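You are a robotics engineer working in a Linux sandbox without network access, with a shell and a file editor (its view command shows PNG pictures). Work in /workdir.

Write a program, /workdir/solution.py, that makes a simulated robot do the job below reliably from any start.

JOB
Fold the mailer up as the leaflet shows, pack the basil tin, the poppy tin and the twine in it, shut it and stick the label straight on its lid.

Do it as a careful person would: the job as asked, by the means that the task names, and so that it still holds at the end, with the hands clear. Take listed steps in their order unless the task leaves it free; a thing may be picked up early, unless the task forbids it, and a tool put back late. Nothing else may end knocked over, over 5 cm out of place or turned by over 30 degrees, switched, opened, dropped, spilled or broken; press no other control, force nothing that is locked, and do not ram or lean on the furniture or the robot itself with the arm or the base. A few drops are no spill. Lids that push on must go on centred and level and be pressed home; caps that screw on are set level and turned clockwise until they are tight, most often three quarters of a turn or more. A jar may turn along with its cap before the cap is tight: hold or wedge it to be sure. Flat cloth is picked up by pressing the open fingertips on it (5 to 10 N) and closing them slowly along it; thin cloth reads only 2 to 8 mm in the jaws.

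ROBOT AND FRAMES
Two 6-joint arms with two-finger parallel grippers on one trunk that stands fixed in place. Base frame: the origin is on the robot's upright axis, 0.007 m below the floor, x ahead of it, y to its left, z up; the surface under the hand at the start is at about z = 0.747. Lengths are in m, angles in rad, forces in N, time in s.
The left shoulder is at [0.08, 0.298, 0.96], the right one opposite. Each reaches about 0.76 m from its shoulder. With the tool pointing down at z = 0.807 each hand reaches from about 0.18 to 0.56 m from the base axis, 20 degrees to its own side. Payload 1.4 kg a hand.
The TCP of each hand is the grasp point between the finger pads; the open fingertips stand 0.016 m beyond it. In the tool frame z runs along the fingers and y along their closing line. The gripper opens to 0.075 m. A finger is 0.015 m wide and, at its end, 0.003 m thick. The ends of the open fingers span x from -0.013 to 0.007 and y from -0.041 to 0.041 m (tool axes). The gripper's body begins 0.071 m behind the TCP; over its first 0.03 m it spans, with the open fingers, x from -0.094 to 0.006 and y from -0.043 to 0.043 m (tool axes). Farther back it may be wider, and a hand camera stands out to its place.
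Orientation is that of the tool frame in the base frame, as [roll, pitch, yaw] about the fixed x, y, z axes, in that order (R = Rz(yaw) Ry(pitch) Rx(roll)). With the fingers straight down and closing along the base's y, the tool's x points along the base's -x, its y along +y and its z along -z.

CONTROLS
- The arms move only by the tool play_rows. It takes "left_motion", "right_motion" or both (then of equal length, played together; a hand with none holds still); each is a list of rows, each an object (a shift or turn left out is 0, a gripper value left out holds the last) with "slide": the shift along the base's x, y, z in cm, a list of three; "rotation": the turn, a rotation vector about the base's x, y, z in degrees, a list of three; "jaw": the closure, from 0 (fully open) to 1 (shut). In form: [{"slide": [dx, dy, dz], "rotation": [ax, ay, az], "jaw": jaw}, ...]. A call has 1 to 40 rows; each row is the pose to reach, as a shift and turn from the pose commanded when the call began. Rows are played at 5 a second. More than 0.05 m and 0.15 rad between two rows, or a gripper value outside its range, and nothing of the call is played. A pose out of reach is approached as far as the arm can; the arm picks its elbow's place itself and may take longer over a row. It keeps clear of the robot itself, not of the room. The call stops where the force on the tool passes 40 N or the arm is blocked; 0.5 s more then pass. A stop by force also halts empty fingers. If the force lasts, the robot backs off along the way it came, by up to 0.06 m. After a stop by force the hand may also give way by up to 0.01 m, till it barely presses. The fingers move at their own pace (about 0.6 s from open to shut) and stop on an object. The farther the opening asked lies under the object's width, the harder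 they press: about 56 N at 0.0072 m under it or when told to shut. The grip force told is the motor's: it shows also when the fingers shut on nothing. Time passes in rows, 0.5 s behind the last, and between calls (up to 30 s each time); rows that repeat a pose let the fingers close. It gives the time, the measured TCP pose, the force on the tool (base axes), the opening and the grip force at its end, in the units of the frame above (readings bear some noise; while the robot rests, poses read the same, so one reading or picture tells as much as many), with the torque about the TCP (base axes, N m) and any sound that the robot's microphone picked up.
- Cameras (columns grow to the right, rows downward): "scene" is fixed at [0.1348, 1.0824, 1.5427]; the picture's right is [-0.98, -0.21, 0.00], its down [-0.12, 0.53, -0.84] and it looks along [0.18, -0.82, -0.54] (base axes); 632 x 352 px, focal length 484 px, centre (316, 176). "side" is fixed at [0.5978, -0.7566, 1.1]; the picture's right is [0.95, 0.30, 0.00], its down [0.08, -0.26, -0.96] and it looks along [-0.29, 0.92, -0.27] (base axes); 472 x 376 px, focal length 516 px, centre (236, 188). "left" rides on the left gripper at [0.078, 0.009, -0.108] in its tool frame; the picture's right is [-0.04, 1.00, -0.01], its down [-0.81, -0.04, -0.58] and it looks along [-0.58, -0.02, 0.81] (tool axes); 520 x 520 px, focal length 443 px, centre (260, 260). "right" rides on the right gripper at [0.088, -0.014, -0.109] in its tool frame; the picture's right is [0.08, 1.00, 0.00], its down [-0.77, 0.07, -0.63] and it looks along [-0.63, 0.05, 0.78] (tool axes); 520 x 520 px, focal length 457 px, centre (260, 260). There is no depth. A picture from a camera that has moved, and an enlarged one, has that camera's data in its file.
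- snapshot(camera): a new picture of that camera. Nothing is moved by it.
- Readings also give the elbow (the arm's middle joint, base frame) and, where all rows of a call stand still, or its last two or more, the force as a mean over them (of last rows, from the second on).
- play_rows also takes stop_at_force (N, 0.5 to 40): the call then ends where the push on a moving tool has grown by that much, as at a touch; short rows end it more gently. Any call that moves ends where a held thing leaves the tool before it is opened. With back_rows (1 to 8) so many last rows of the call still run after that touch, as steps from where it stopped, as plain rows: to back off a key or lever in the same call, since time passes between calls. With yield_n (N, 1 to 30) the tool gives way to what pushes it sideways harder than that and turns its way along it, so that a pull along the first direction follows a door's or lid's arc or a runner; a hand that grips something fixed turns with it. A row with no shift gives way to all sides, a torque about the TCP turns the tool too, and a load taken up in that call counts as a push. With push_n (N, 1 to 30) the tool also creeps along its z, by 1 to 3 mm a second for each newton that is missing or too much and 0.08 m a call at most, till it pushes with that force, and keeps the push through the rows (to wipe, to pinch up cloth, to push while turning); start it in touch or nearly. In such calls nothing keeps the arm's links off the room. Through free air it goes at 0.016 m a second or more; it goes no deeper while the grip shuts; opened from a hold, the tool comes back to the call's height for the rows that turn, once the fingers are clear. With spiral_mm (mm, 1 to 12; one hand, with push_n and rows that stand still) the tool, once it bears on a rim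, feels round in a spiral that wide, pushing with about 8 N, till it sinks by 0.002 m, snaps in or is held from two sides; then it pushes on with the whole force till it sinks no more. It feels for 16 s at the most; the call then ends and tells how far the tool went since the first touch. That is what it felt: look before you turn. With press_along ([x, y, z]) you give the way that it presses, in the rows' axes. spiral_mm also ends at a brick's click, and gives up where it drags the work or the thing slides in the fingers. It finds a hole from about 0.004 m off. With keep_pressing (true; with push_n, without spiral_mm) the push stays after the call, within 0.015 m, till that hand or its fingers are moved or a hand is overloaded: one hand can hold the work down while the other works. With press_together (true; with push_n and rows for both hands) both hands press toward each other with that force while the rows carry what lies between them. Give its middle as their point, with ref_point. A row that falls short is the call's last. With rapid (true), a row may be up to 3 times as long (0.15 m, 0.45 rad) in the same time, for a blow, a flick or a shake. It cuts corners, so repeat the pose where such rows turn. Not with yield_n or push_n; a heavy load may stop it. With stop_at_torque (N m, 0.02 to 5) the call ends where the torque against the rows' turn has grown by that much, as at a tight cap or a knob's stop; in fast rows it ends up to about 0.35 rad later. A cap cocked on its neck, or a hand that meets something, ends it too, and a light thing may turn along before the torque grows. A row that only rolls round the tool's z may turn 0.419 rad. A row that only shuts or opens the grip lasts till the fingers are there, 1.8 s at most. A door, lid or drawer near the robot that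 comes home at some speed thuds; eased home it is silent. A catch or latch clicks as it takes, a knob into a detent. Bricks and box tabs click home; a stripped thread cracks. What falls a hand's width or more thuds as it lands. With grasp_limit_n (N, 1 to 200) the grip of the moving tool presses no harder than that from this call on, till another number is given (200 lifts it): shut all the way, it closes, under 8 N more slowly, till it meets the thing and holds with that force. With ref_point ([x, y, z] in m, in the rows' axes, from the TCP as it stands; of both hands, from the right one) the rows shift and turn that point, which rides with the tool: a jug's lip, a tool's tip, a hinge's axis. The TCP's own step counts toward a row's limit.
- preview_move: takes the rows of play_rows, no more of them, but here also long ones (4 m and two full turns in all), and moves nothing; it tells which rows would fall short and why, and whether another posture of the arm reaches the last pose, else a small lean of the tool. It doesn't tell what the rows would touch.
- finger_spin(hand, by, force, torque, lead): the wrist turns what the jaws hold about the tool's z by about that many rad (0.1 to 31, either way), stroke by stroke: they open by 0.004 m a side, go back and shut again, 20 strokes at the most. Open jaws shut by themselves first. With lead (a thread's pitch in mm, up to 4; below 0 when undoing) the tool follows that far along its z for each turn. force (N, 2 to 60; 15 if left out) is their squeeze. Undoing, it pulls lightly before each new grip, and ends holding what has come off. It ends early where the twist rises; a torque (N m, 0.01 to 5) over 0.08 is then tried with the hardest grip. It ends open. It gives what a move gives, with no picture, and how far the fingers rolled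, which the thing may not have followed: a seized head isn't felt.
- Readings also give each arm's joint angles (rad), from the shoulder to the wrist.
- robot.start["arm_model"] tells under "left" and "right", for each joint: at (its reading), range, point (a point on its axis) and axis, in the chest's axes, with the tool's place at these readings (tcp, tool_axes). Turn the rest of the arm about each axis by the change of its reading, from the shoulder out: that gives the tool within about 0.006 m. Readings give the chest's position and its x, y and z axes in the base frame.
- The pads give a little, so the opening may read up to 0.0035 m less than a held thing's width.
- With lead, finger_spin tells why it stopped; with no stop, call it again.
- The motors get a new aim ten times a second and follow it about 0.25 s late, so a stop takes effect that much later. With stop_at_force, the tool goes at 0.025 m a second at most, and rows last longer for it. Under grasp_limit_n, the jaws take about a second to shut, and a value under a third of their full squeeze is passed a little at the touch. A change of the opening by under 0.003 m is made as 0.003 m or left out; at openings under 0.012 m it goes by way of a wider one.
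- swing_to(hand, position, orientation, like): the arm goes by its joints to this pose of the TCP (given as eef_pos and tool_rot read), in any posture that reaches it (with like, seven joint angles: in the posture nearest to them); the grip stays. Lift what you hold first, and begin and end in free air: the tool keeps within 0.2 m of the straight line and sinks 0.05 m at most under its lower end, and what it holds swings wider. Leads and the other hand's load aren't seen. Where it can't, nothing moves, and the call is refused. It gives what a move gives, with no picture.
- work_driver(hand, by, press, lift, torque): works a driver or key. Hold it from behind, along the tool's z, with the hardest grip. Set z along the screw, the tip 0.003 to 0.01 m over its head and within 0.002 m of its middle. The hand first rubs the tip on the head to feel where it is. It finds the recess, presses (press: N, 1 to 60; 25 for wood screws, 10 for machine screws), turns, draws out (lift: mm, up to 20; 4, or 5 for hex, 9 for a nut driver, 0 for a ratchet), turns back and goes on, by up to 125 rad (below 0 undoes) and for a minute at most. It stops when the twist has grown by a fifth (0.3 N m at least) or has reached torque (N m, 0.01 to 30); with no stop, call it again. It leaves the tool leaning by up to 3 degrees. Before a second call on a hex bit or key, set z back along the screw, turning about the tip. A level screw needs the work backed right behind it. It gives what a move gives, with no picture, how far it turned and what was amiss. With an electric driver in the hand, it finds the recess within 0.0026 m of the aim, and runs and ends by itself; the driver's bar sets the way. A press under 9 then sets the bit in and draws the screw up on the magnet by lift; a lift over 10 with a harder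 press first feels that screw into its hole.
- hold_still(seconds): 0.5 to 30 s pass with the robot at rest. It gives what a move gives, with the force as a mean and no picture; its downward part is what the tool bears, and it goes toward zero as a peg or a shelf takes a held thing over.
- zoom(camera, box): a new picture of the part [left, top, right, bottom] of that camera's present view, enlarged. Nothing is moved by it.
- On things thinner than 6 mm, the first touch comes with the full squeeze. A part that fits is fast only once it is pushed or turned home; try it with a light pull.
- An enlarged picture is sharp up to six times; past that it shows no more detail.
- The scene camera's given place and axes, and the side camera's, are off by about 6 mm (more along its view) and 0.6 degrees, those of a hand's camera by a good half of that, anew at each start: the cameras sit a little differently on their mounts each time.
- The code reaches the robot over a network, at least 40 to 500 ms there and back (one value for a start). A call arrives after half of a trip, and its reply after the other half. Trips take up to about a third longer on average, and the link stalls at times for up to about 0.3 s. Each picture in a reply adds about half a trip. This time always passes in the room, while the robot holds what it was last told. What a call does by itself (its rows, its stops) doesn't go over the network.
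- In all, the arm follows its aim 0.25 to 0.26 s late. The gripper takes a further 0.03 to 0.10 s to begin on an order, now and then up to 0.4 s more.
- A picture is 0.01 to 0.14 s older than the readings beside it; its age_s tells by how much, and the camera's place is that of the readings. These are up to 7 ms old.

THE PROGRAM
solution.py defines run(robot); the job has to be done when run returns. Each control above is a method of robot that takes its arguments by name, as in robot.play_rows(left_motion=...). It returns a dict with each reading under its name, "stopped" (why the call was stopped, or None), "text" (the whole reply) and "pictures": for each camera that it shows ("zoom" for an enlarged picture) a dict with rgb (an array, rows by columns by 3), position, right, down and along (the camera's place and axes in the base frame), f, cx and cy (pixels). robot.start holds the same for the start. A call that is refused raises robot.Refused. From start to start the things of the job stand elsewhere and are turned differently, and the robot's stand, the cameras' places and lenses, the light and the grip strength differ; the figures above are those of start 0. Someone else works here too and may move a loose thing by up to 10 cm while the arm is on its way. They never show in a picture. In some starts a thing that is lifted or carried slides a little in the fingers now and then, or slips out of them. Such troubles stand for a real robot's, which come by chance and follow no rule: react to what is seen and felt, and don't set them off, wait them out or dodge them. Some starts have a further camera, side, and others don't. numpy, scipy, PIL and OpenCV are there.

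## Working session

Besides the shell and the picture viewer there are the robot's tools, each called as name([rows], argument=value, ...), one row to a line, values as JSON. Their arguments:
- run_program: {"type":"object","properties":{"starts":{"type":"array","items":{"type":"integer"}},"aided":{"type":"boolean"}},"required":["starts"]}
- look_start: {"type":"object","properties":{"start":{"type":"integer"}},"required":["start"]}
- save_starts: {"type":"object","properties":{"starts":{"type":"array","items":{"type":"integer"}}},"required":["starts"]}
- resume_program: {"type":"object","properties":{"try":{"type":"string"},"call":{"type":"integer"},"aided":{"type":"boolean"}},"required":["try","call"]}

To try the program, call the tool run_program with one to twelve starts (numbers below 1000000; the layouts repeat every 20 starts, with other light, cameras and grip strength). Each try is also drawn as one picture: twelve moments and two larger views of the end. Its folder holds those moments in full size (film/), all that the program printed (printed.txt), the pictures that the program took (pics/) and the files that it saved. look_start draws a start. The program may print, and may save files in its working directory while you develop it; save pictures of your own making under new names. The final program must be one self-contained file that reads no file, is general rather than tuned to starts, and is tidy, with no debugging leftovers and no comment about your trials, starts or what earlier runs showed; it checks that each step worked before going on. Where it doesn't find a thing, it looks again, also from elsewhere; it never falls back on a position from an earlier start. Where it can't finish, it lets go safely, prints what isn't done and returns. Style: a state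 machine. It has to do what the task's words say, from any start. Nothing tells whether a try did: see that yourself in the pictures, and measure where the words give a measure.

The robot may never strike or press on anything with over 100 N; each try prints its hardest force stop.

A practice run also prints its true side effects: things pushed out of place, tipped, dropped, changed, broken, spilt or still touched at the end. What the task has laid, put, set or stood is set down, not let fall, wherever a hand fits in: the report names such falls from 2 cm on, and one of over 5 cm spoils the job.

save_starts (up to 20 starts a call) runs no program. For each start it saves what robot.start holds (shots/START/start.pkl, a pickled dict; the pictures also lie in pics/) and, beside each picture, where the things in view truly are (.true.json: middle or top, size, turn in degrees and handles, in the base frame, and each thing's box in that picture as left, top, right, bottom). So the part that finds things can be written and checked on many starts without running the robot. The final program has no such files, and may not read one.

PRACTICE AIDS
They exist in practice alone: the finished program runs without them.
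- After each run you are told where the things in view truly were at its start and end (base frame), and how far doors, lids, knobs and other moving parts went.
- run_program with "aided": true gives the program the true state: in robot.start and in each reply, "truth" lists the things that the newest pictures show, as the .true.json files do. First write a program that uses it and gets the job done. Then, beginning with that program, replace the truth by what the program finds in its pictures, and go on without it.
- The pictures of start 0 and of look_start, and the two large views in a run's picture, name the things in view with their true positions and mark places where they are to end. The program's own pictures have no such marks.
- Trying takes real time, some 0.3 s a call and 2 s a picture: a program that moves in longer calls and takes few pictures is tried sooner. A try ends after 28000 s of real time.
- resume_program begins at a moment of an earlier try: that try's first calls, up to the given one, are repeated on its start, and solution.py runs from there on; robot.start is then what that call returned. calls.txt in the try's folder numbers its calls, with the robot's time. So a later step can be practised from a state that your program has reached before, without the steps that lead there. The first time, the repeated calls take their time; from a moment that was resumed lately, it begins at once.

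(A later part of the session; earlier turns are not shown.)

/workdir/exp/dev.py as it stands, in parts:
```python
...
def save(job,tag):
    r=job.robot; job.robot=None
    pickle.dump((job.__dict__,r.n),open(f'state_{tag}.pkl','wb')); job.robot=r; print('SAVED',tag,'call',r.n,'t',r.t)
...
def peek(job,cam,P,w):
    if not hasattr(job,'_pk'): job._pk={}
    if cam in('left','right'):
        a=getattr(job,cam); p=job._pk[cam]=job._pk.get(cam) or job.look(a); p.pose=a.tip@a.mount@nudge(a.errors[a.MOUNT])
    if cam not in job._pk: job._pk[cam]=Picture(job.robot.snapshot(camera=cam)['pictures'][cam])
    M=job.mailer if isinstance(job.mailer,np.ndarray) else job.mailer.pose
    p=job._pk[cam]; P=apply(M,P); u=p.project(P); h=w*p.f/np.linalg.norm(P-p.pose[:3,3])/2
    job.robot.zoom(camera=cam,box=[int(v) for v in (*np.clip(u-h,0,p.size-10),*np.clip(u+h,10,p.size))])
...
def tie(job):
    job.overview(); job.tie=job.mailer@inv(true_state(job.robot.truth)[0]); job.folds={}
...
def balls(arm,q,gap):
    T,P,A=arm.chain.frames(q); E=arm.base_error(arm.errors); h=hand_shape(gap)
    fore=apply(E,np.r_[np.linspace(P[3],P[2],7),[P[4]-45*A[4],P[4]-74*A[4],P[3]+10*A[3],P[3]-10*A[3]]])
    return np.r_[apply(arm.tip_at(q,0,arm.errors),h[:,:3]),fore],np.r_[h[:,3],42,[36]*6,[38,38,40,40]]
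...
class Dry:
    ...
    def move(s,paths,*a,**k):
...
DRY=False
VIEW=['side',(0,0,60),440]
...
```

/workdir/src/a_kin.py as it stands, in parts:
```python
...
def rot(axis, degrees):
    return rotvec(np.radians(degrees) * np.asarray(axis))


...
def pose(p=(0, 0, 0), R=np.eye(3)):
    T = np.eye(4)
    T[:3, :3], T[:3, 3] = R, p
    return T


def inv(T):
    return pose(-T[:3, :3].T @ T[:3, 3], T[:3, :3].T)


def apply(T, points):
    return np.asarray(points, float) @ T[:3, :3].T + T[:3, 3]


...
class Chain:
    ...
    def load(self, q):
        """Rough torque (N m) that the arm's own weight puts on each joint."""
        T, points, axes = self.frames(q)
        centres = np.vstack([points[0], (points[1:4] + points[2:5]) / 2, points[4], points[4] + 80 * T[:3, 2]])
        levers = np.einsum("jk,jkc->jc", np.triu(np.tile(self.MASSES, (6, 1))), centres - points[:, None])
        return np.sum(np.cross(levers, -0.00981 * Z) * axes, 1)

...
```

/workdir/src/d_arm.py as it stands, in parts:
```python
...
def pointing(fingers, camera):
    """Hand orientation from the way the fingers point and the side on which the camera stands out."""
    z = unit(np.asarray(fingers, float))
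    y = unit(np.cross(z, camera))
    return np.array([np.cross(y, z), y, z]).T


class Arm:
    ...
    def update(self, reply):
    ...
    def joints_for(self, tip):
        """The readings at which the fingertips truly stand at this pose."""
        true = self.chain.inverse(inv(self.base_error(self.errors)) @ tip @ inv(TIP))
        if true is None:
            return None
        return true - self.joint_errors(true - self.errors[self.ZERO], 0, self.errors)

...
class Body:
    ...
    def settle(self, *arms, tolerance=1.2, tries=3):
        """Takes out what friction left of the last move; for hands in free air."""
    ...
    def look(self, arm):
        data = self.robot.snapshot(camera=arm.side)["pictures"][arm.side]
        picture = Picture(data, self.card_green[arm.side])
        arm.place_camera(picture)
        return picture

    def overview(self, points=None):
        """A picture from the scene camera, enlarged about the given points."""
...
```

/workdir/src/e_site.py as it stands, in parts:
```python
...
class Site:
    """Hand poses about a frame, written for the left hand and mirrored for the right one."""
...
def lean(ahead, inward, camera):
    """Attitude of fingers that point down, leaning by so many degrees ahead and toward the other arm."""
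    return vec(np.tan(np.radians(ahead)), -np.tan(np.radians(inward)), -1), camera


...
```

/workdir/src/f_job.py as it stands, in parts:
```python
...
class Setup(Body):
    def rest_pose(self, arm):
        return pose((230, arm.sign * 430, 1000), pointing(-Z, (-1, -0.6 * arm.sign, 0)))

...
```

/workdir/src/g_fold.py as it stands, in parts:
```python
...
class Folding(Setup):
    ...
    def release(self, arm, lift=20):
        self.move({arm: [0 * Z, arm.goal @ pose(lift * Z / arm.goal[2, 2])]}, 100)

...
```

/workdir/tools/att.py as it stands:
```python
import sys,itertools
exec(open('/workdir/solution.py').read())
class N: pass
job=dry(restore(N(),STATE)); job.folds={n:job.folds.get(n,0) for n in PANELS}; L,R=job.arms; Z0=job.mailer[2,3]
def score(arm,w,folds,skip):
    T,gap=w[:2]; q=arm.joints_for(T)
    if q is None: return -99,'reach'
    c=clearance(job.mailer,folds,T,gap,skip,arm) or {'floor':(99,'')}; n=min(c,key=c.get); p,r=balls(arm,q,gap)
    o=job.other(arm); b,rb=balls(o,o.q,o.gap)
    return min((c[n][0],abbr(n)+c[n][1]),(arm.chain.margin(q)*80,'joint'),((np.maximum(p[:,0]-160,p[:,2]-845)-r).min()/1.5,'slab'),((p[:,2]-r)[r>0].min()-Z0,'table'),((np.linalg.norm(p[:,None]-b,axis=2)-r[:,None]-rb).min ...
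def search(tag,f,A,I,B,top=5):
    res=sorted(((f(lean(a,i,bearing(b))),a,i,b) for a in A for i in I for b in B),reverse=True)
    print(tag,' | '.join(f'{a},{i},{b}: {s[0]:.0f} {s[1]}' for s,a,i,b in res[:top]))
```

View /workdir/v/a.png

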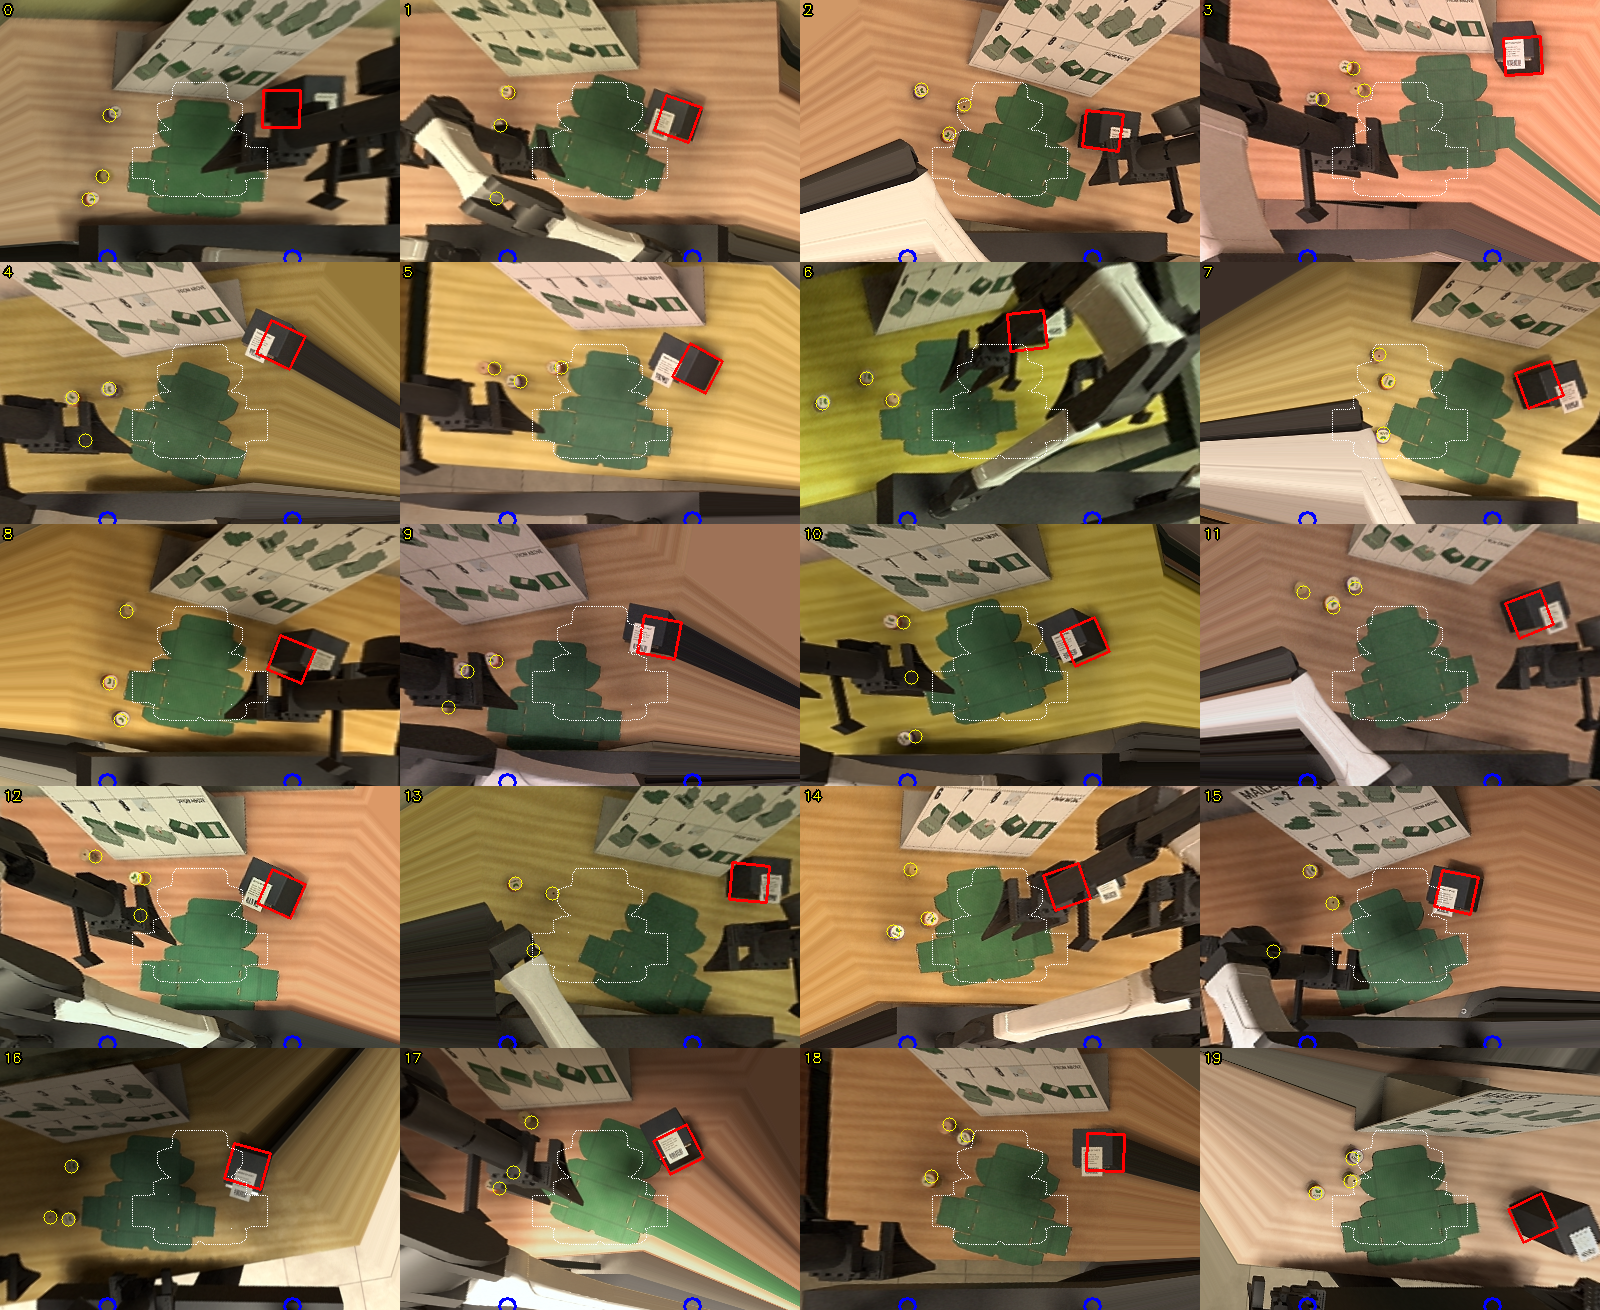

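```bash
cd /workdir && cat > tools/lay.py <<'P'
import json,glob
LAY={}
for s in range(20):
    o={}
    for f in glob.glob(f'/workdir/shots/{s}/pics/*.true.json'):
        for t in json.load(open(f))['things']: o[t['name']]=t
    LAY[s]=o
def lab(s): t=LAY[s]['label']; return pose(1000*np.array(t['centre']),rot(Z,t['yaw']+90))
P
python3 - <<'P'
exec(open('tools/att.py').read()); exec(open('tools/lay.py').read())
def ev(T):
    q=R.joints_for(T)
    if q is None: return -1,0,0,0
    p,r=balls(R,q,20); m=np.minimum(q-R.chain.low,R.chain.high-q)
    return m.min(),m.argmin(),(np.maximum(p[:,0]-160,p[:,2]-845)-r).min(),(p[:,2]-r).min()-T[2,3]
def G(psi,cam,tilt): return pose((-30,0,0),rot(Y,tilt)@rot(Z,psi)@pointing(X,cam*Y))
for tilt in(0,20,40):
  for cam in(1,-1):
    for psi in(0,30,45,60):
        e={s:ev(lab(s)@G(psi,cam,tilt)) for s in range(20)}
        bad=[s for s,v in e.items() if v[0]<.05 or v[2]<5]
        print(tilt,cam,psi,'bad',bad,'low %.0f'%min(v[3] for v in e.values()),'| lid',*['%.2f#%d s%.0f t%.0f'%ev(pose((x,-18,805))@G(psi,cam,tilt)) for x in(365,420)])
P
```

```text
0 1 0 bad [0, 1, 2, 4, 5, 6, 7, 8, 9, 10, 12, 13, 14, 15, 16, 17, 18, 19] low -102 | lid -0.55#3 s-73 t-43 -0.46#3 s-37 t-43
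0 1 30 bad [0, 1, 2, 4, 5, 7, 8, 9, 10, 11, 12, 14, 15, 16, 18, 19] low -100 | lid -0.85#3 s-55 t-43 -0.65#3 s-8 t-43
0 1 45 bad [0, 1, 2, 4, 5, 7, 8, 9, 10, 11, 12, 13, 15, 16, 17, 18, 19] low -99 | lid -0.81#3 s-27 t-43 -0.58#3 s24 t-43
0 1 60 bad [1, 2, 3, 4, 5, 7, 8, 9, 10, 11, 12, 13, 14, 15, 16, 17, 18, 19] low -99 | lid -0.66#3 s13 t-43 -0.43#3 s66 t-43
0 -1 0 bad [0, 1, 2, 3, 4, 5, 7, 8, 9, 10, 11, 12, 13, 14, 15, 16, 17, 18, 19] low -104 | lid -0.17#3 s-70 t-43 -0.13#3 s-29 t-43
0 -1 30 bad [0, 1, 2, 4, 5, 6, 7, 8, 9, 10, 11, 12, 13, 14, 15, 16, 17, 18, 19] low -102 | lid -0.62#3 s-75 t-43 -0.51#3 s-36 t-43
0 -1 45 bad [0, 1, 2, 4, 5, 6, 7, 8, 9, 10, 11, 12, 14, 15, 16, 17, 18, 19] low -101 | lid -0.79#3 s-70 t-43 -0.63#3 s-25 t-43
0 -1 60 bad [0, 1, 2, 3, 4, 5, 7, 8, 9, 10, 11, 12, 13, 14, 15, 16, 17, 18, 19] low -100 | lid -0.86#3 s-51 t-43 -0.64#3 s-2 t-43
20 1 0 bad [0, 2, 8, 16, 19] low -11 | lid -0.29#5 s-20 t-11 -0.09#5 s17 t-11
20 1 30 bad [1, 5, 8, 9, 12, 15, 16, 19] low -44 | lid -0.32#3 s-9 t-28 -0.13#3 s1 t-28
20 1 45 bad [1, 5, 7, 8, 9, 11, 12, 15, 16, 19] low -62 | lid -0.42#3 s-21 t-39 -0.17#3 s31 t-39
20 1 60 bad [1, 3, 7, 8, 10, 11, 12, 13, 16, 17, 19] low -79 | lid -0.37#3 s17 t-50 -0.12#3 s70 t-50
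20 -1 0 bad [2, 7, 10, 19] low -11 | lid 0.46#4 s-20 t-11 0.56#4 s17 t-11
20 -1 30 bad [0, 1, 2, 5, 7, 8, 9, 10, 11, 12, 15, 17, 19] low -34 | lid 0.02#3 s-21 t-13 0.08#3 s8 t-13
20 -1 45 bad [1, 5, 7, 8, 9, 10, 11, 12, 13, 14, 15, 16, 17, 19] low -43 | lid -0.32#3 s-17 t-17 -0.16#3 s-5 t-17
20 -1 60 bad [1, 2, 3, 5, 7, 8, 9, 10, 11, 12, 13, 14, 15, 16, 17, 18, 19] low -55 | lid -0.52#3 s-21 t-29 -0.28#3 s5 t-29
40 1 0 bad [1, 4, 5, 8, 9, 12, 15, 16] low -9 | lid -0.46#5 s27 t-9 -0.29#5 s49 t-9
40 1 30 bad [] low -21 | lid -0.05#5 s29 t-21 0.03#5 s51 t-21
40 1 45 bad [3, 7, 11, 19] low -39 | lid 0.04#5 s20 t-39 0.09#5 s53 t-39
40 1 60 bad [3, 7, 10, 11, 13, 17, 19] low -60 | lid 0.00#3 s29 t-56 0.10#5 s84 t-56
40 -1 0 bad [7, 11, 19] low -9 | lid 0.79#4 s27 t-9 0.85#4 s49 t-9
40 -1 30 bad [7, 10, 11, 13, 17, 19] low -11 | lid 0.44#2 s26 t-11 0.57#2 s50 t-11
40 -1 45 bad [3, 7, 10, 11, 13, 14, 17, 19] low -12 | lid 0.30#2 s21 t-12 0.45#3 s59 t-12
40 -1 60 bad [0, 2, 3, 7, 10, 11, 13, 14, 17, 18, 19] low -33 | lid -0.00#3 s30 t-33 0.21#3 s33 t-33
```

```bash
cd /workdir && cat > exp/e14.py <<'P'
STATE='/workdir/runs/063_start11/state_shut.pkl'
def thing(job,n): return [t for t in job.robot.truth if t['name']==n][0]
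def steps(job):
    L,R=job.arms
    job.overview(); t=thing(job,'label'); print(t); B=job.tie@pose(1000*np.array(t['centre']),rot(Z,t['yaw']+90)); job.label=B
    G=lambda x,z,tilt=32: B@pose((x,0,z),rot(Y,tilt)@pointing(X,-Y))
    job.move({R:[B@pose((-40,0,110),pointing((.3,0,-1),-X))]},150); job.look(R)
    job.move({R:[(G(-70,80),40.),(G(-70,15),40.)]},120); job.settle(R); job.look(R)
    def S(tag):
        job.robot.zoom(camera='right',box=[110,130,410,430]); l=[t for t in job.robot.truth if t['name']=='label']
        print(tag,(inv(B)@R.tip)[:3,3],R.gap,R.force,l and (apply(inv(B)@job.tie,1000*np.array(l[0]['centre'])),l[0]['yaw'],l[0]['tilt'],l[0]['size']))
    job.move({R:[(G(-50,1),24.),(G(-31,1),24.)]},40); job.settle(R); S('at')
    job.move({R:[12.,6.,0.,0.,0.]},grasp_limit_n=40); S('shut'); save(job,'pinched')
    for x,z in((-30,8),(-27,20),(-20,35),(-15,55),(-15,90)):
        job.move({R:[G(x,z)]},20); S(z)
    job.overview(apply(B,[(-100,-100,-50),(100,100,150),(-100,100,-50),(100,-100,150)])); save(job,'label')
P
./mk e14
```

```text
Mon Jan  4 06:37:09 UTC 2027
```

resume_program(try="063_start11", call=405, aided=true)

```text
start 11: the program ran to its end; ended at 845 s after 25 calls; force stops 0; side effects: post label is still touched; picture: runs/064_start11/film.png
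truly, at the start (base frame, m): mailer middle [0.361, -0.058, 0.743], turned -74.0 degrees; basil tin middle [0.692, 0.145, 0.751], turned -6.0 degrees; mailer inside top [0.365, -0.057, 0.744], turned -74.0 degrees; poppy tin middle [0.63, 0.215, 0.751], turned 133.0 degrees; twine middle [0.678, 0.315, 0.751], turned 63.0 degrees; label middle [0.569, -0.436, 0.816], turned -69.0 degrees; mailer right outer wall middle [0.398, -0.184, 0.743], turned to -0.0 degrees (shut 90.0, open 0.0); mailer right front ear middle [0.319, -0.2, 0.743], turned to -0.0 degrees (shut 90.0, open 0.0); mailer right wall top middle [0.406, -0.214, 0.743], turned to 0.0 degrees (shut 90.0, open 0.0); mailer right inner wall middle [0.415, -0.243, 0.743], turned to 0.0 degrees (shut 90.0, open 0.0); mailer front wall middle [0.283, -0.081, 0.743], turned to -0.0 degrees (shut 90.0, open 0.0); mailer right back ear middle [0.472, -0.154, 0.743], turned to 0.0 degrees (shut 90.0, open 0.0); mailer back wall middle [0.439, -0.035, 0.743], turned to -0.0 degrees (shut 90.0, open 0.0); mailer right lid wing middle [0.548, -0.12, 0.743], turned to 0.0 degrees (shut 90.0, open 0.0); mailer lid middle [0.516, -0.013, 0.743], turned to -0.0 degrees (shut 90.0, open 0.0); mailer left front ear middle [0.249, 0.037, 0.743], turned to -0.0 degrees (shut 90.0, open 0.0)
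truly, at the end (base frame, m): mailer middle [0.366, 0.003, 0.743], turned -92.0 degrees; basil tin middle [0.692, 0.145, 0.751], turned -6.0 degrees; poppy tin middle [0.63, 0.215, 0.751], turned 133.0 degrees; twine middle [0.678, 0.315, 0.751], turned 63.0 degrees; label middle [0.576, -0.431, 0.889], turned -69.0 degrees; label feeder middle [0.607, -0.422, 0.779], turned -69.0 degrees; mailer right back ear middle [0.392, -0.098, 0.769], turned to 89.5 degrees (shut 90.0, open 0.0); mailer right wall top middle [0.362, -0.097, 0.799], turned to 80.5 degrees (shut 90.0, open 0.0); mailer right outer wall middle [0.362, -0.1, 0.771], turned to 89.6 degrees (shut 90.0, open 0.0); mailer right inner wall middle [0.362, -0.093, 0.772], turned to 98.7 degrees (shut 90.0, open 0.0); mailer right lid wing middle [0.363, -0.089, 0.776], turned to 88.9 degrees (shut 90.0, open 0.0); mailer left wall top middle [0.369, 0.103, 0.799], turned to 80.4 degrees (shut 90.0, open 0.0); mailer right front ear middle [0.331, -0.096, 0.769], turned to 89.5 degrees (shut 90.0, open 0.0); mailer left outer wall middle [0.369, 0.107, 0.771], turned to 89.6 degrees (shut 90.0, open 0.0); mailer left inner wall middle [0.369, 0.099, 0.772], turned to 98.7 degrees (shut 90.0, open 0.0); mailer left lid wing middle [0.369, 0.09, 0.776], turned to 103.3 degrees (shut 90.0, open 0.0)
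truly, parts that move: mailer right outer wall turns from 90 (shut) to 0 (open) degrees: -0 at the start, -0 to 89.6 on the way, 89.6 at the end; mailer right front ear turns from 90 (shut) to 0 (open) degrees: -0 at the start, -0 to 89.5 on the way, 89.5 at the end; mailer right wall top turns from 90 (shut) to 0 (open) degrees: 0 at the start, 0 to 80.5 on the way, 80.5 at the end; mailer right inner wall turns from 90 (shut) to 0 (open) degrees: 0 at the start, 0 to 98.7 on the way, 98.7 at the end; mailer front wall turns from 90 (shut) to 0 (open) degrees: -0 at the start, -0 to 89.5 on the way, 89.3 at the end; mailer right back ear turns from 90 (shut) to 0 (open) degrees: 0 at the start, 0 to 89.5 on the way, 89.5 at the end; mailer back wall turns from 90 (shut) to 0 (open) degrees: -0 at the start, -0 to 91.4 on the way, 91.1 at the end; mailer right lid wing turns from 90 (shut) to 0 (open) degrees: 0 at the start, 0 to 88.9 on the way, 88.9 at the end
{'name': 'label', 'centre': [0.569, -0.436, 0.816], 'size': [0.06, 0.085, 0.0], 'yaw': -69.0, 'tilt': 0, 'foot_top_z': [0.816, 0.817]}
at [-30.6  -0.3   0.8] 24.5 [-0.4 -0.8 -2. ] (array([ 0., -0.,  0.]), -69.0, 0, [0.06, 0.085, 0.0])
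shut [-28.3  -0.6   5.2] 0.3 [-0.3  0.3  0.5] (array([2.2, 0.2, 9. ]), -69.0, 1, [0.06, 0.085, 0.0])
SAVED pinched call 419 t 830.0
8 [-27.7  -1.   10.8] 0.3 [ 1.1  0.3 -3.1] (array([ 2.2,  0.2, 11. ]), -69.0, 11, [0.06, 0.085, 0.0])
20 [-27.9  -1.   18.8] 0.3 [-0.3 -1.  -2.6] (array([ 1.3,  0.6, 15. ]), -69.0, 18, [0.06, 0.085, 0.0])
35 [-20.8  -0.1  33.7] 0.3 [-0.3 -0.3 -3.1] (array([ 5.7,  1. , 22. ]), -69.0, 31, [0.06, 0.085, 0.0])
55 [-16.3  -0.2  53.3] 0.3 [-1.  -0.6 -3.4] (array([ 8. ,  1.2, 38. ]), -69.0, 38, [0.06, 0.085, 0.0])
90 [-16.4  -0.1  88.5] 0.3 [ 0.1 -0.6 -2.5] (array([ 8.3,  2.2, 73. ]), -69.0, 38, [0.06, 0.085, 0.0])
SAVED label call 430 t 843.2
```

```bash
cd /workdir && ./last 4 480 '2,11p' '(zoom|right|scene)'
```

```text
(no output)
```

View /workdir/v/a.png

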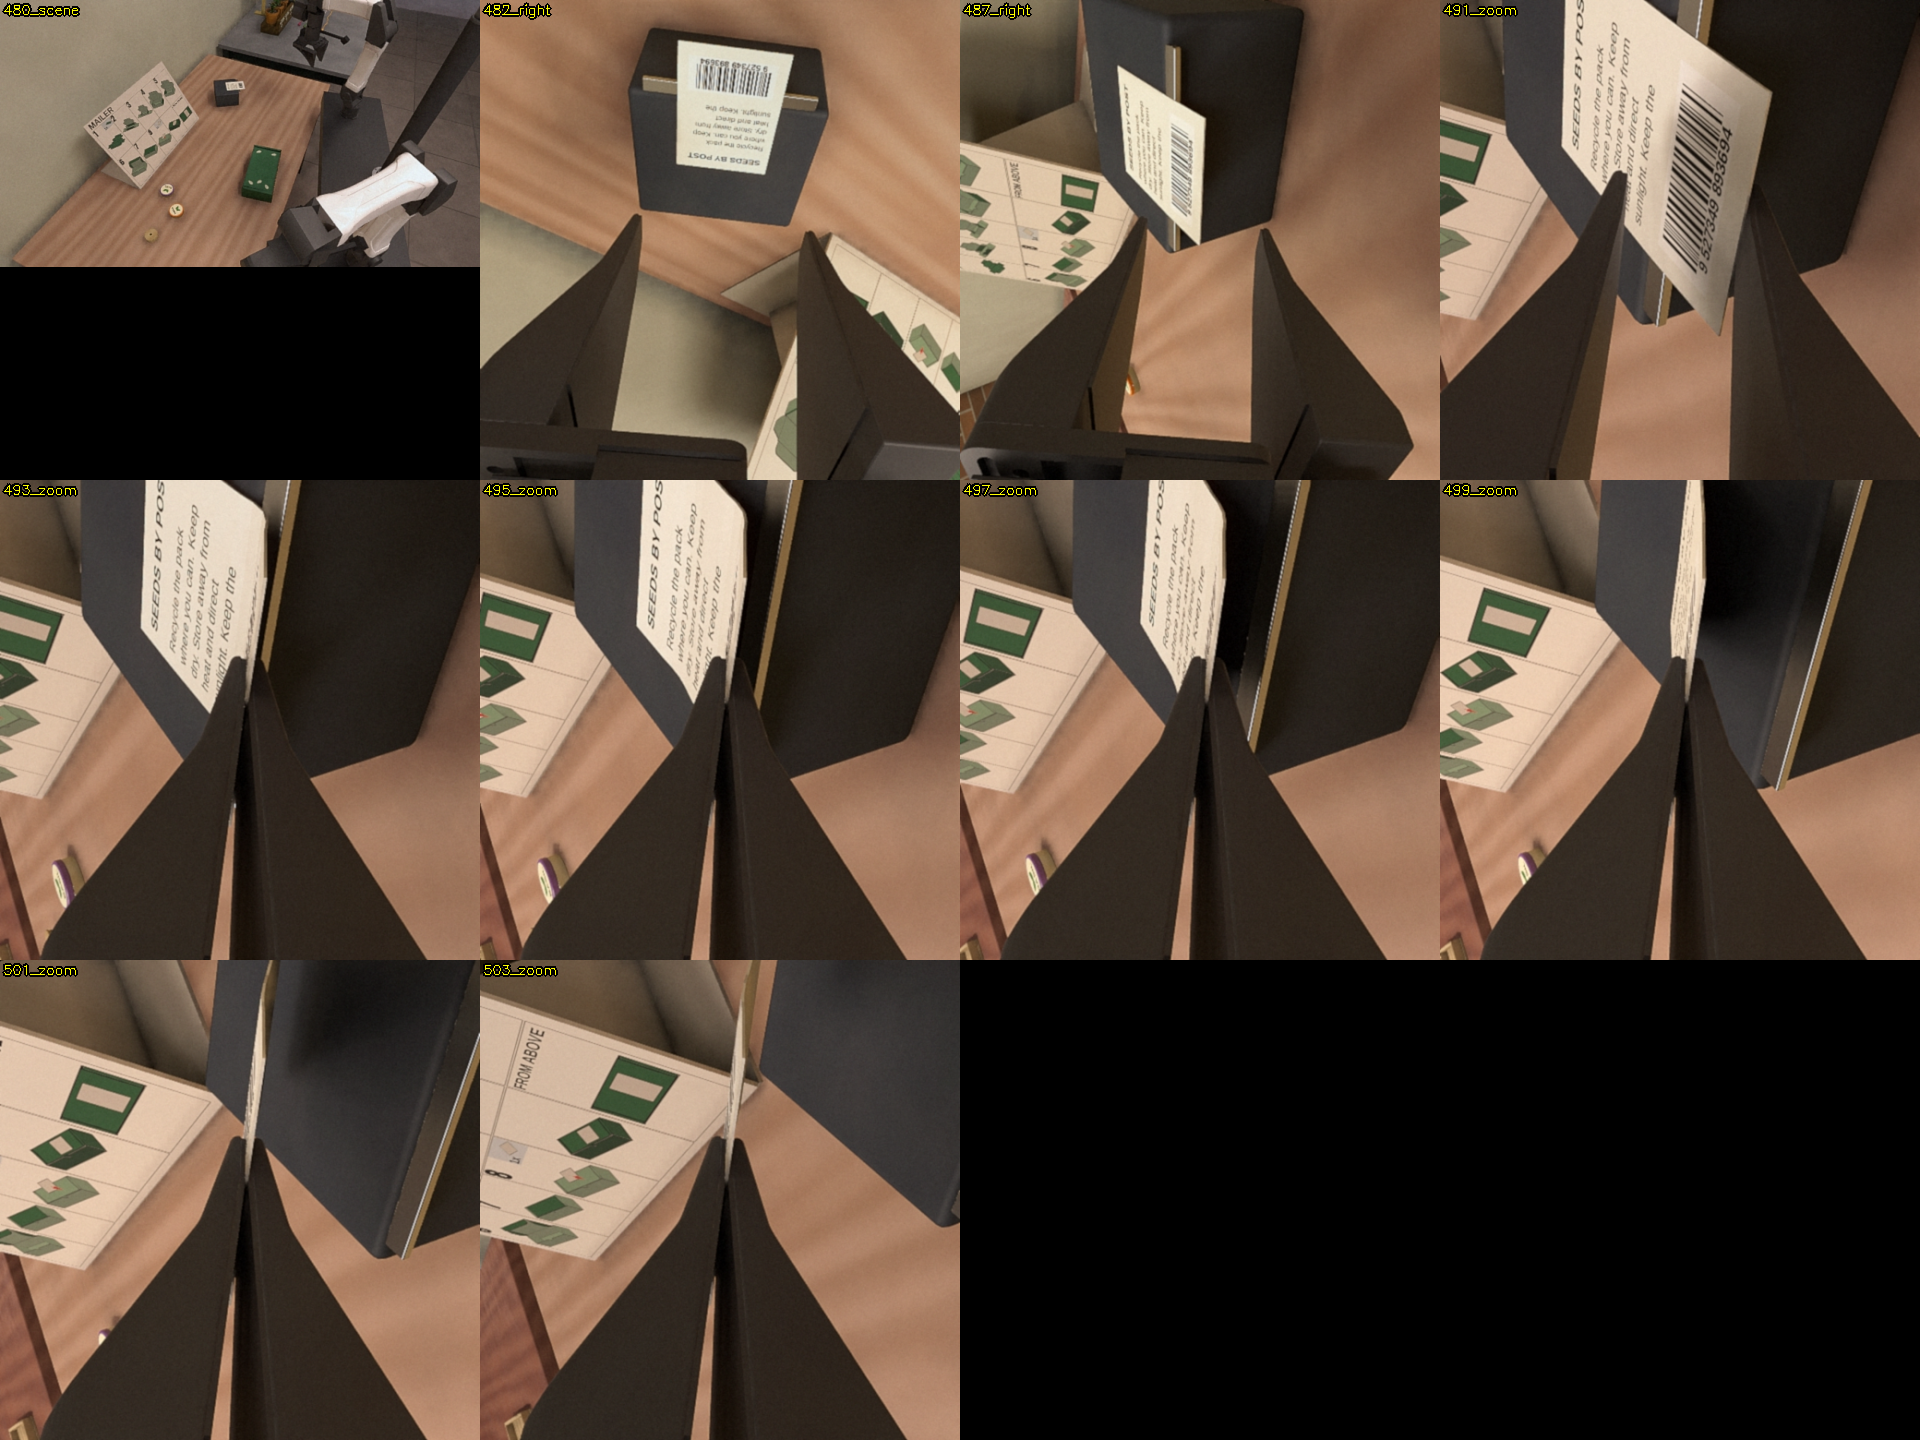

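```bash
cd /workdir && cat > exp/e15.py <<'P'
STATE='/workdir/runs/064_start11/state_label.pkl'
def steps(job):
    L,R=job.arms; job.folds.update(lid=92,flap=88)
    B=job.mailer@pose((1.5,-17,54.8))
    G=lambda x,z,tilt=32: B@pose((x,0,z),rot(Y,tilt)@pointing(X,-Y))
    def S(tag):
        if DRY: return
        peek(job,'side',(0,-17,65),150); l=[t for t in job.robot.truth if t['name']=='label']
        print(tag,(inv(B)@R.tip)[:3,3],(inv(B)@L.tip)[:3,3],R.force,l and (apply(inv(B)@job.tie,1000*np.array(l[0]['centre'])),{k:v for k,v in l[0].items() if k not in('name','centre','size','box')}))
    job.move({R:[G(-14,100),G(-14,55)]},150); job.settle(R); S('over')
    for x,z in((-14,41),(-21,26),(-26,10)):
        job.move({R:[G(x,z)]},20); job.settle(R); S(z)
    save(job,'laid')
    l=Site(B,L); A=lean(0,35,Y)
    job.move({L:[l((18,60,90),A,30),l((18,0,15),A,30)]},150); job.move({L:[l((18,0,3),A,30),-10*Z]},30); S('pressed')
    job.move({R:[8.,8.]}); S('opened')
    for x,z in((-33,10),(-42,12),(-60,25)):
        job.move({R:[G(x,z)]},20); S(x)
    job.move({R:[G(-60,100)@pose((80,0,0))]},100); job.release(L,10); S('free')
    for y in(-18,18):
        job.move({L:[l((0,y,10),A,60),l((0,y,3),A,60),-12*Z,0*Z,l((0,y,10),A,60)]},60); S('dab')
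    job.move({L:[l((0,60,90),A,30)]},150); S('end')
    if not DRY: job.look(L); job.move({a:[job.rest_pose(a)] for a in job.arms},150); VIEW[:]='scene',(0,0,50),260; job.survey()
P
./dry e15 | grep -E "hands|slab|motor|joint|cam|body"
```

```text
   1 r  joint=0.12#5 
   5 l  joint=0.13#3 hands=26 finger-finger 
   6 l  hands=5 finger-finger 
   7 r  hands=4 finger-finger 
   8 r  hands=2 finger-finger 
   9 r  hands=6 finger-finger slab=13 
   10 r  hands=14 finger-finger slab=14 
   11 r  hands=25 finger-finger 
   13 l  hands=14 finger-finger 
   14 l  hands=18 finger-finger 
```

resume_program(try="064_start11", call=430, aided=true)

```text
start 11: the program ran to its end; ended at 913 s after 41 calls; force stops 0; side effects: none; picture: runs/065_start11/film.png
truly, at the start (base frame, m): mailer middle [0.361, -0.058, 0.743], turned -74.0 degrees; basil tin middle [0.692, 0.145, 0.751], turned -6.0 degrees; mailer inside top [0.365, -0.057, 0.744], turned -74.0 degrees; poppy tin middle [0.63, 0.215, 0.751], turned 133.0 degrees; twine middle [0.678, 0.315, 0.751], turned 63.0 degrees; label middle [0.569, -0.436, 0.816], turned -69.0 degrees; mailer right outer wall middle [0.398, -0.184, 0.743], turned to -0.0 degrees (shut 90.0, open 0.0); mailer right front ear middle [0.319, -0.2, 0.743], turned to -0.0 degrees (shut 90.0, open 0.0); mailer right wall top middle [0.406, -0.214, 0.743], turned to 0.0 degrees (shut 90.0, open 0.0); mailer right inner wall middle [0.415, -0.243, 0.743], turned to 0.0 degrees (shut 90.0, open 0.0); mailer front wall middle [0.283, -0.081, 0.743], turned to -0.0 degrees (shut 90.0, open 0.0); mailer right back ear middle [0.472, -0.154, 0.743], turned to 0.0 degrees (shut 90.0, open 0.0); mailer back wall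 middle [0.439, -0.035, 0.743], turned to -0.0 degrees (shut 90.0, open 0.0); mailer right lid wing middle [0.548, -0.12, 0.743], turned to 0.0 degrees (shut 90.0, open 0.0); mailer lid middle [0.516, -0.013, 0.743], turned to -0.0 degrees (shut 90.0, open 0.0); mailer left front ear middle [0.249, 0.037, 0.743], turned to -0.0 degrees (shut 90.0, open 0.0)
truly, at the end (base frame, m): basil tin middle [0.692, 0.145, 0.751], turned -6.0 degrees; poppy tin middle [0.63, 0.215, 0.751], turned 133.0 degrees; twine middle [0.678, 0.315, 0.751], turned 63.0 degrees; label middle [0.37, -0.015, 0.798], turned -92.0 degrees; mailer right wall top middle [0.361, -0.096, 0.799], turned to 80.5 degrees (shut 90.0, open 0.0); mailer left wall top middle [0.367, 0.105, 0.799], turned to 80.5 degrees (shut 90.0, open 0.0); mailer right front ear middle [0.33, -0.095, 0.769], turned to 89.5 degrees (shut 90.0, open 0.0); mailer right outer wall middle [0.361, -0.099, 0.771], turned to 89.6 degrees (shut 90.0, open 0.0); mailer right inner wall middle [0.361, -0.092, 0.772], turned to 98.7 degrees (shut 90.0, open 0.0); mailer right lid wing middle [0.362, -0.088, 0.776], turned to 88.9 degrees (shut 90.0, open 0.0); mailer left outer wall middle [0.367, 0.108, 0.771], turned to 89.6 degrees (shut 90.0, open 0.0); mailer left inner wall middle [0.366, 0.101, 0.772], turned to 98.7 degrees (shut 90.0, open 0.0); mailer left lid wing middle [0.367, 0.092, 0.776], turned to 103.3 degrees (shut 90.0, open 0.0)
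truly, parts that move: mailer right outer wall turns from 90 (shut) to 0 (open) degrees: -0 at the start, -0 to 89.6 on the way, 89.6 at the end; mailer right front ear turns from 90 (shut) to 0 (open) degrees: -0 at the start, -0 to 89.5 on the way, 89.5 at the end; mailer right wall top turns from 90 (shut) to 0 (open) degrees: 0 at the start, 0 to 80.5 on the way, 80.5 at the end; mailer right inner wall turns from 90 (shut) to 0 (open) degrees: 0 at the start, 0 to 98.7 on the way, 98.7 at the end; mailer front wall turns from 90 (shut) to 0 (open) degrees: -0 at the start, -0 to 89.4 on the way, 89.3 at the end; mailer right back ear turns from 90 (shut) to 0 (open) degrees: 0 at the start, 0 to 0 on the way, 0 at the end; mailer back wall turns from 90 (shut) to 0 (open) degrees: -0 at the start, -0 to 91.2 on the way, 91 at the end; mailer right lid wing turns from 90 (shut) to 0 (open) degrees: 0 at the start, 0 to 88.9 on the way, 88.9 at the end
over [-14.1  -1.3  56.3] [-158.   446.7  204. ] [ 1.7  2.5 -2.4] (array([10.6, -0.7, 35. ]), {'yaw': -92.0, 'tilt': 38, 'foot_top_z': [0.808, 0.858]})
41 [-14.2   0.   40.4] [-158.   446.7  204. ] [-0.6 -3.2  1.5] (array([13.5,  0.4, 23. ]), {'yaw': -92.0, 'tilt': 30, 'foot_top_z': [0.799, 0.842]})
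26 [-22.1  -1.6  24.7] [-158.   446.7  204. ] [-0.2  3.  -1. ] (array([ 7.6, -1.8, 15. ]), {'yaw': -92.0, 'tilt': 17, 'foot_top_z': [0.799, 0.827]})
10 [-25.1  -0.2  11. ] [-158.   446.7  204. ] [ 1.5 -0.6  3.3] (array([ 5.6, -0.9,  6. ]), {'yaw': -92.0, 'tilt': 2, 'foot_top_z': [0.797, 0.812]})
SAVED laid call 448 t 870.4
pressed [-25.8  -0.1  10.7] [16.  -0.7  5.5] [ 3.  -2.   1.4] (array([ 4.6, -0.9,  6. ]), {'yaw': -92.0, 'tilt': 3, 'foot_top_z': [0.797, 0.812]})
opened [-26.1  -0.6   9. ] [16.1  0.3  5.2] [0.1 0.  1. ] (array([ 3.6, -1. ,  4. ]), {'yaw': -92.0, 'tilt': 3, 'foot_top_z': [0.797, 0.807]})
-33 [-33.9  -1.1   7.9] [16.3 -0.3  5.4] [ 0.9  3.2 -2.6] (array([ 2.6, -1. ,  1. ]), {'yaw': -92.0, 'tilt': 3, 'foot_top_z': [0.797, 0.802]})
-42 [-41.1  -1.4  10.1] [16.3 -0.3  5.4] [ 1.6  3.1 -3.2] (array([ 2.6, -1. ,  0. ]), {'yaw': -92.0, 'tilt': 3, 'foot_top_z': [0.797, 0.8]})
-60 [-59.3  -2.2  21.7] [16.3 -0.3  5.4] [ 0.4  1.8 -2.3] (array([ 2.6, -1. ,  0. ]), {'yaw': -92.0, 'tilt': 3, 'foot_top_z': [0.797, 0.8]})
free [-61.3 -78.6 100.5] [21.8  6.8 14.4] [-0.5  2.5 -0.4] (array([ 2.6, -1. ,  0. ]), {'yaw': -92.0, 'tilt': 3, 'foot_top_z': [0.797, 0.8]})
dab [-61.4 -78.6 100.5] [  1.5 -19.1  10.4] [-0.6  1.9 -1.3] (array([ 3.6, -1. ,  0. ]), {'yaw': -92.0, 'tilt': 3, 'foot_top_z': [0.797, 0.8]})
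dab [-61.4 -78.7 100.5] [-0.5 17.4 10. ] [-0.7  3.1 -0.5] (array([ 3.6, -1. ,  0. ]), {'yaw': -92.0, 'tilt': 3, 'foot_top_z': [0.797, 0.8]})
end [-61.4 -78.7 100.5] [-0.2 59.3 90.6] [ 0.2  2.3 -1.2] (array([ 3.6, -1. ,  0. ]), {'yaw': -92.0, 'tilt': 3, 'foot_top_z': [0.797, 0.8]})
survey [471] d [0. 0. 0.] 0.0 tilt[]  |
```

```bash
cd /workdir && ./last 4 480 '2p;4,8p;14,15p' '(zoom|left)'
```

```text
(no output)
```

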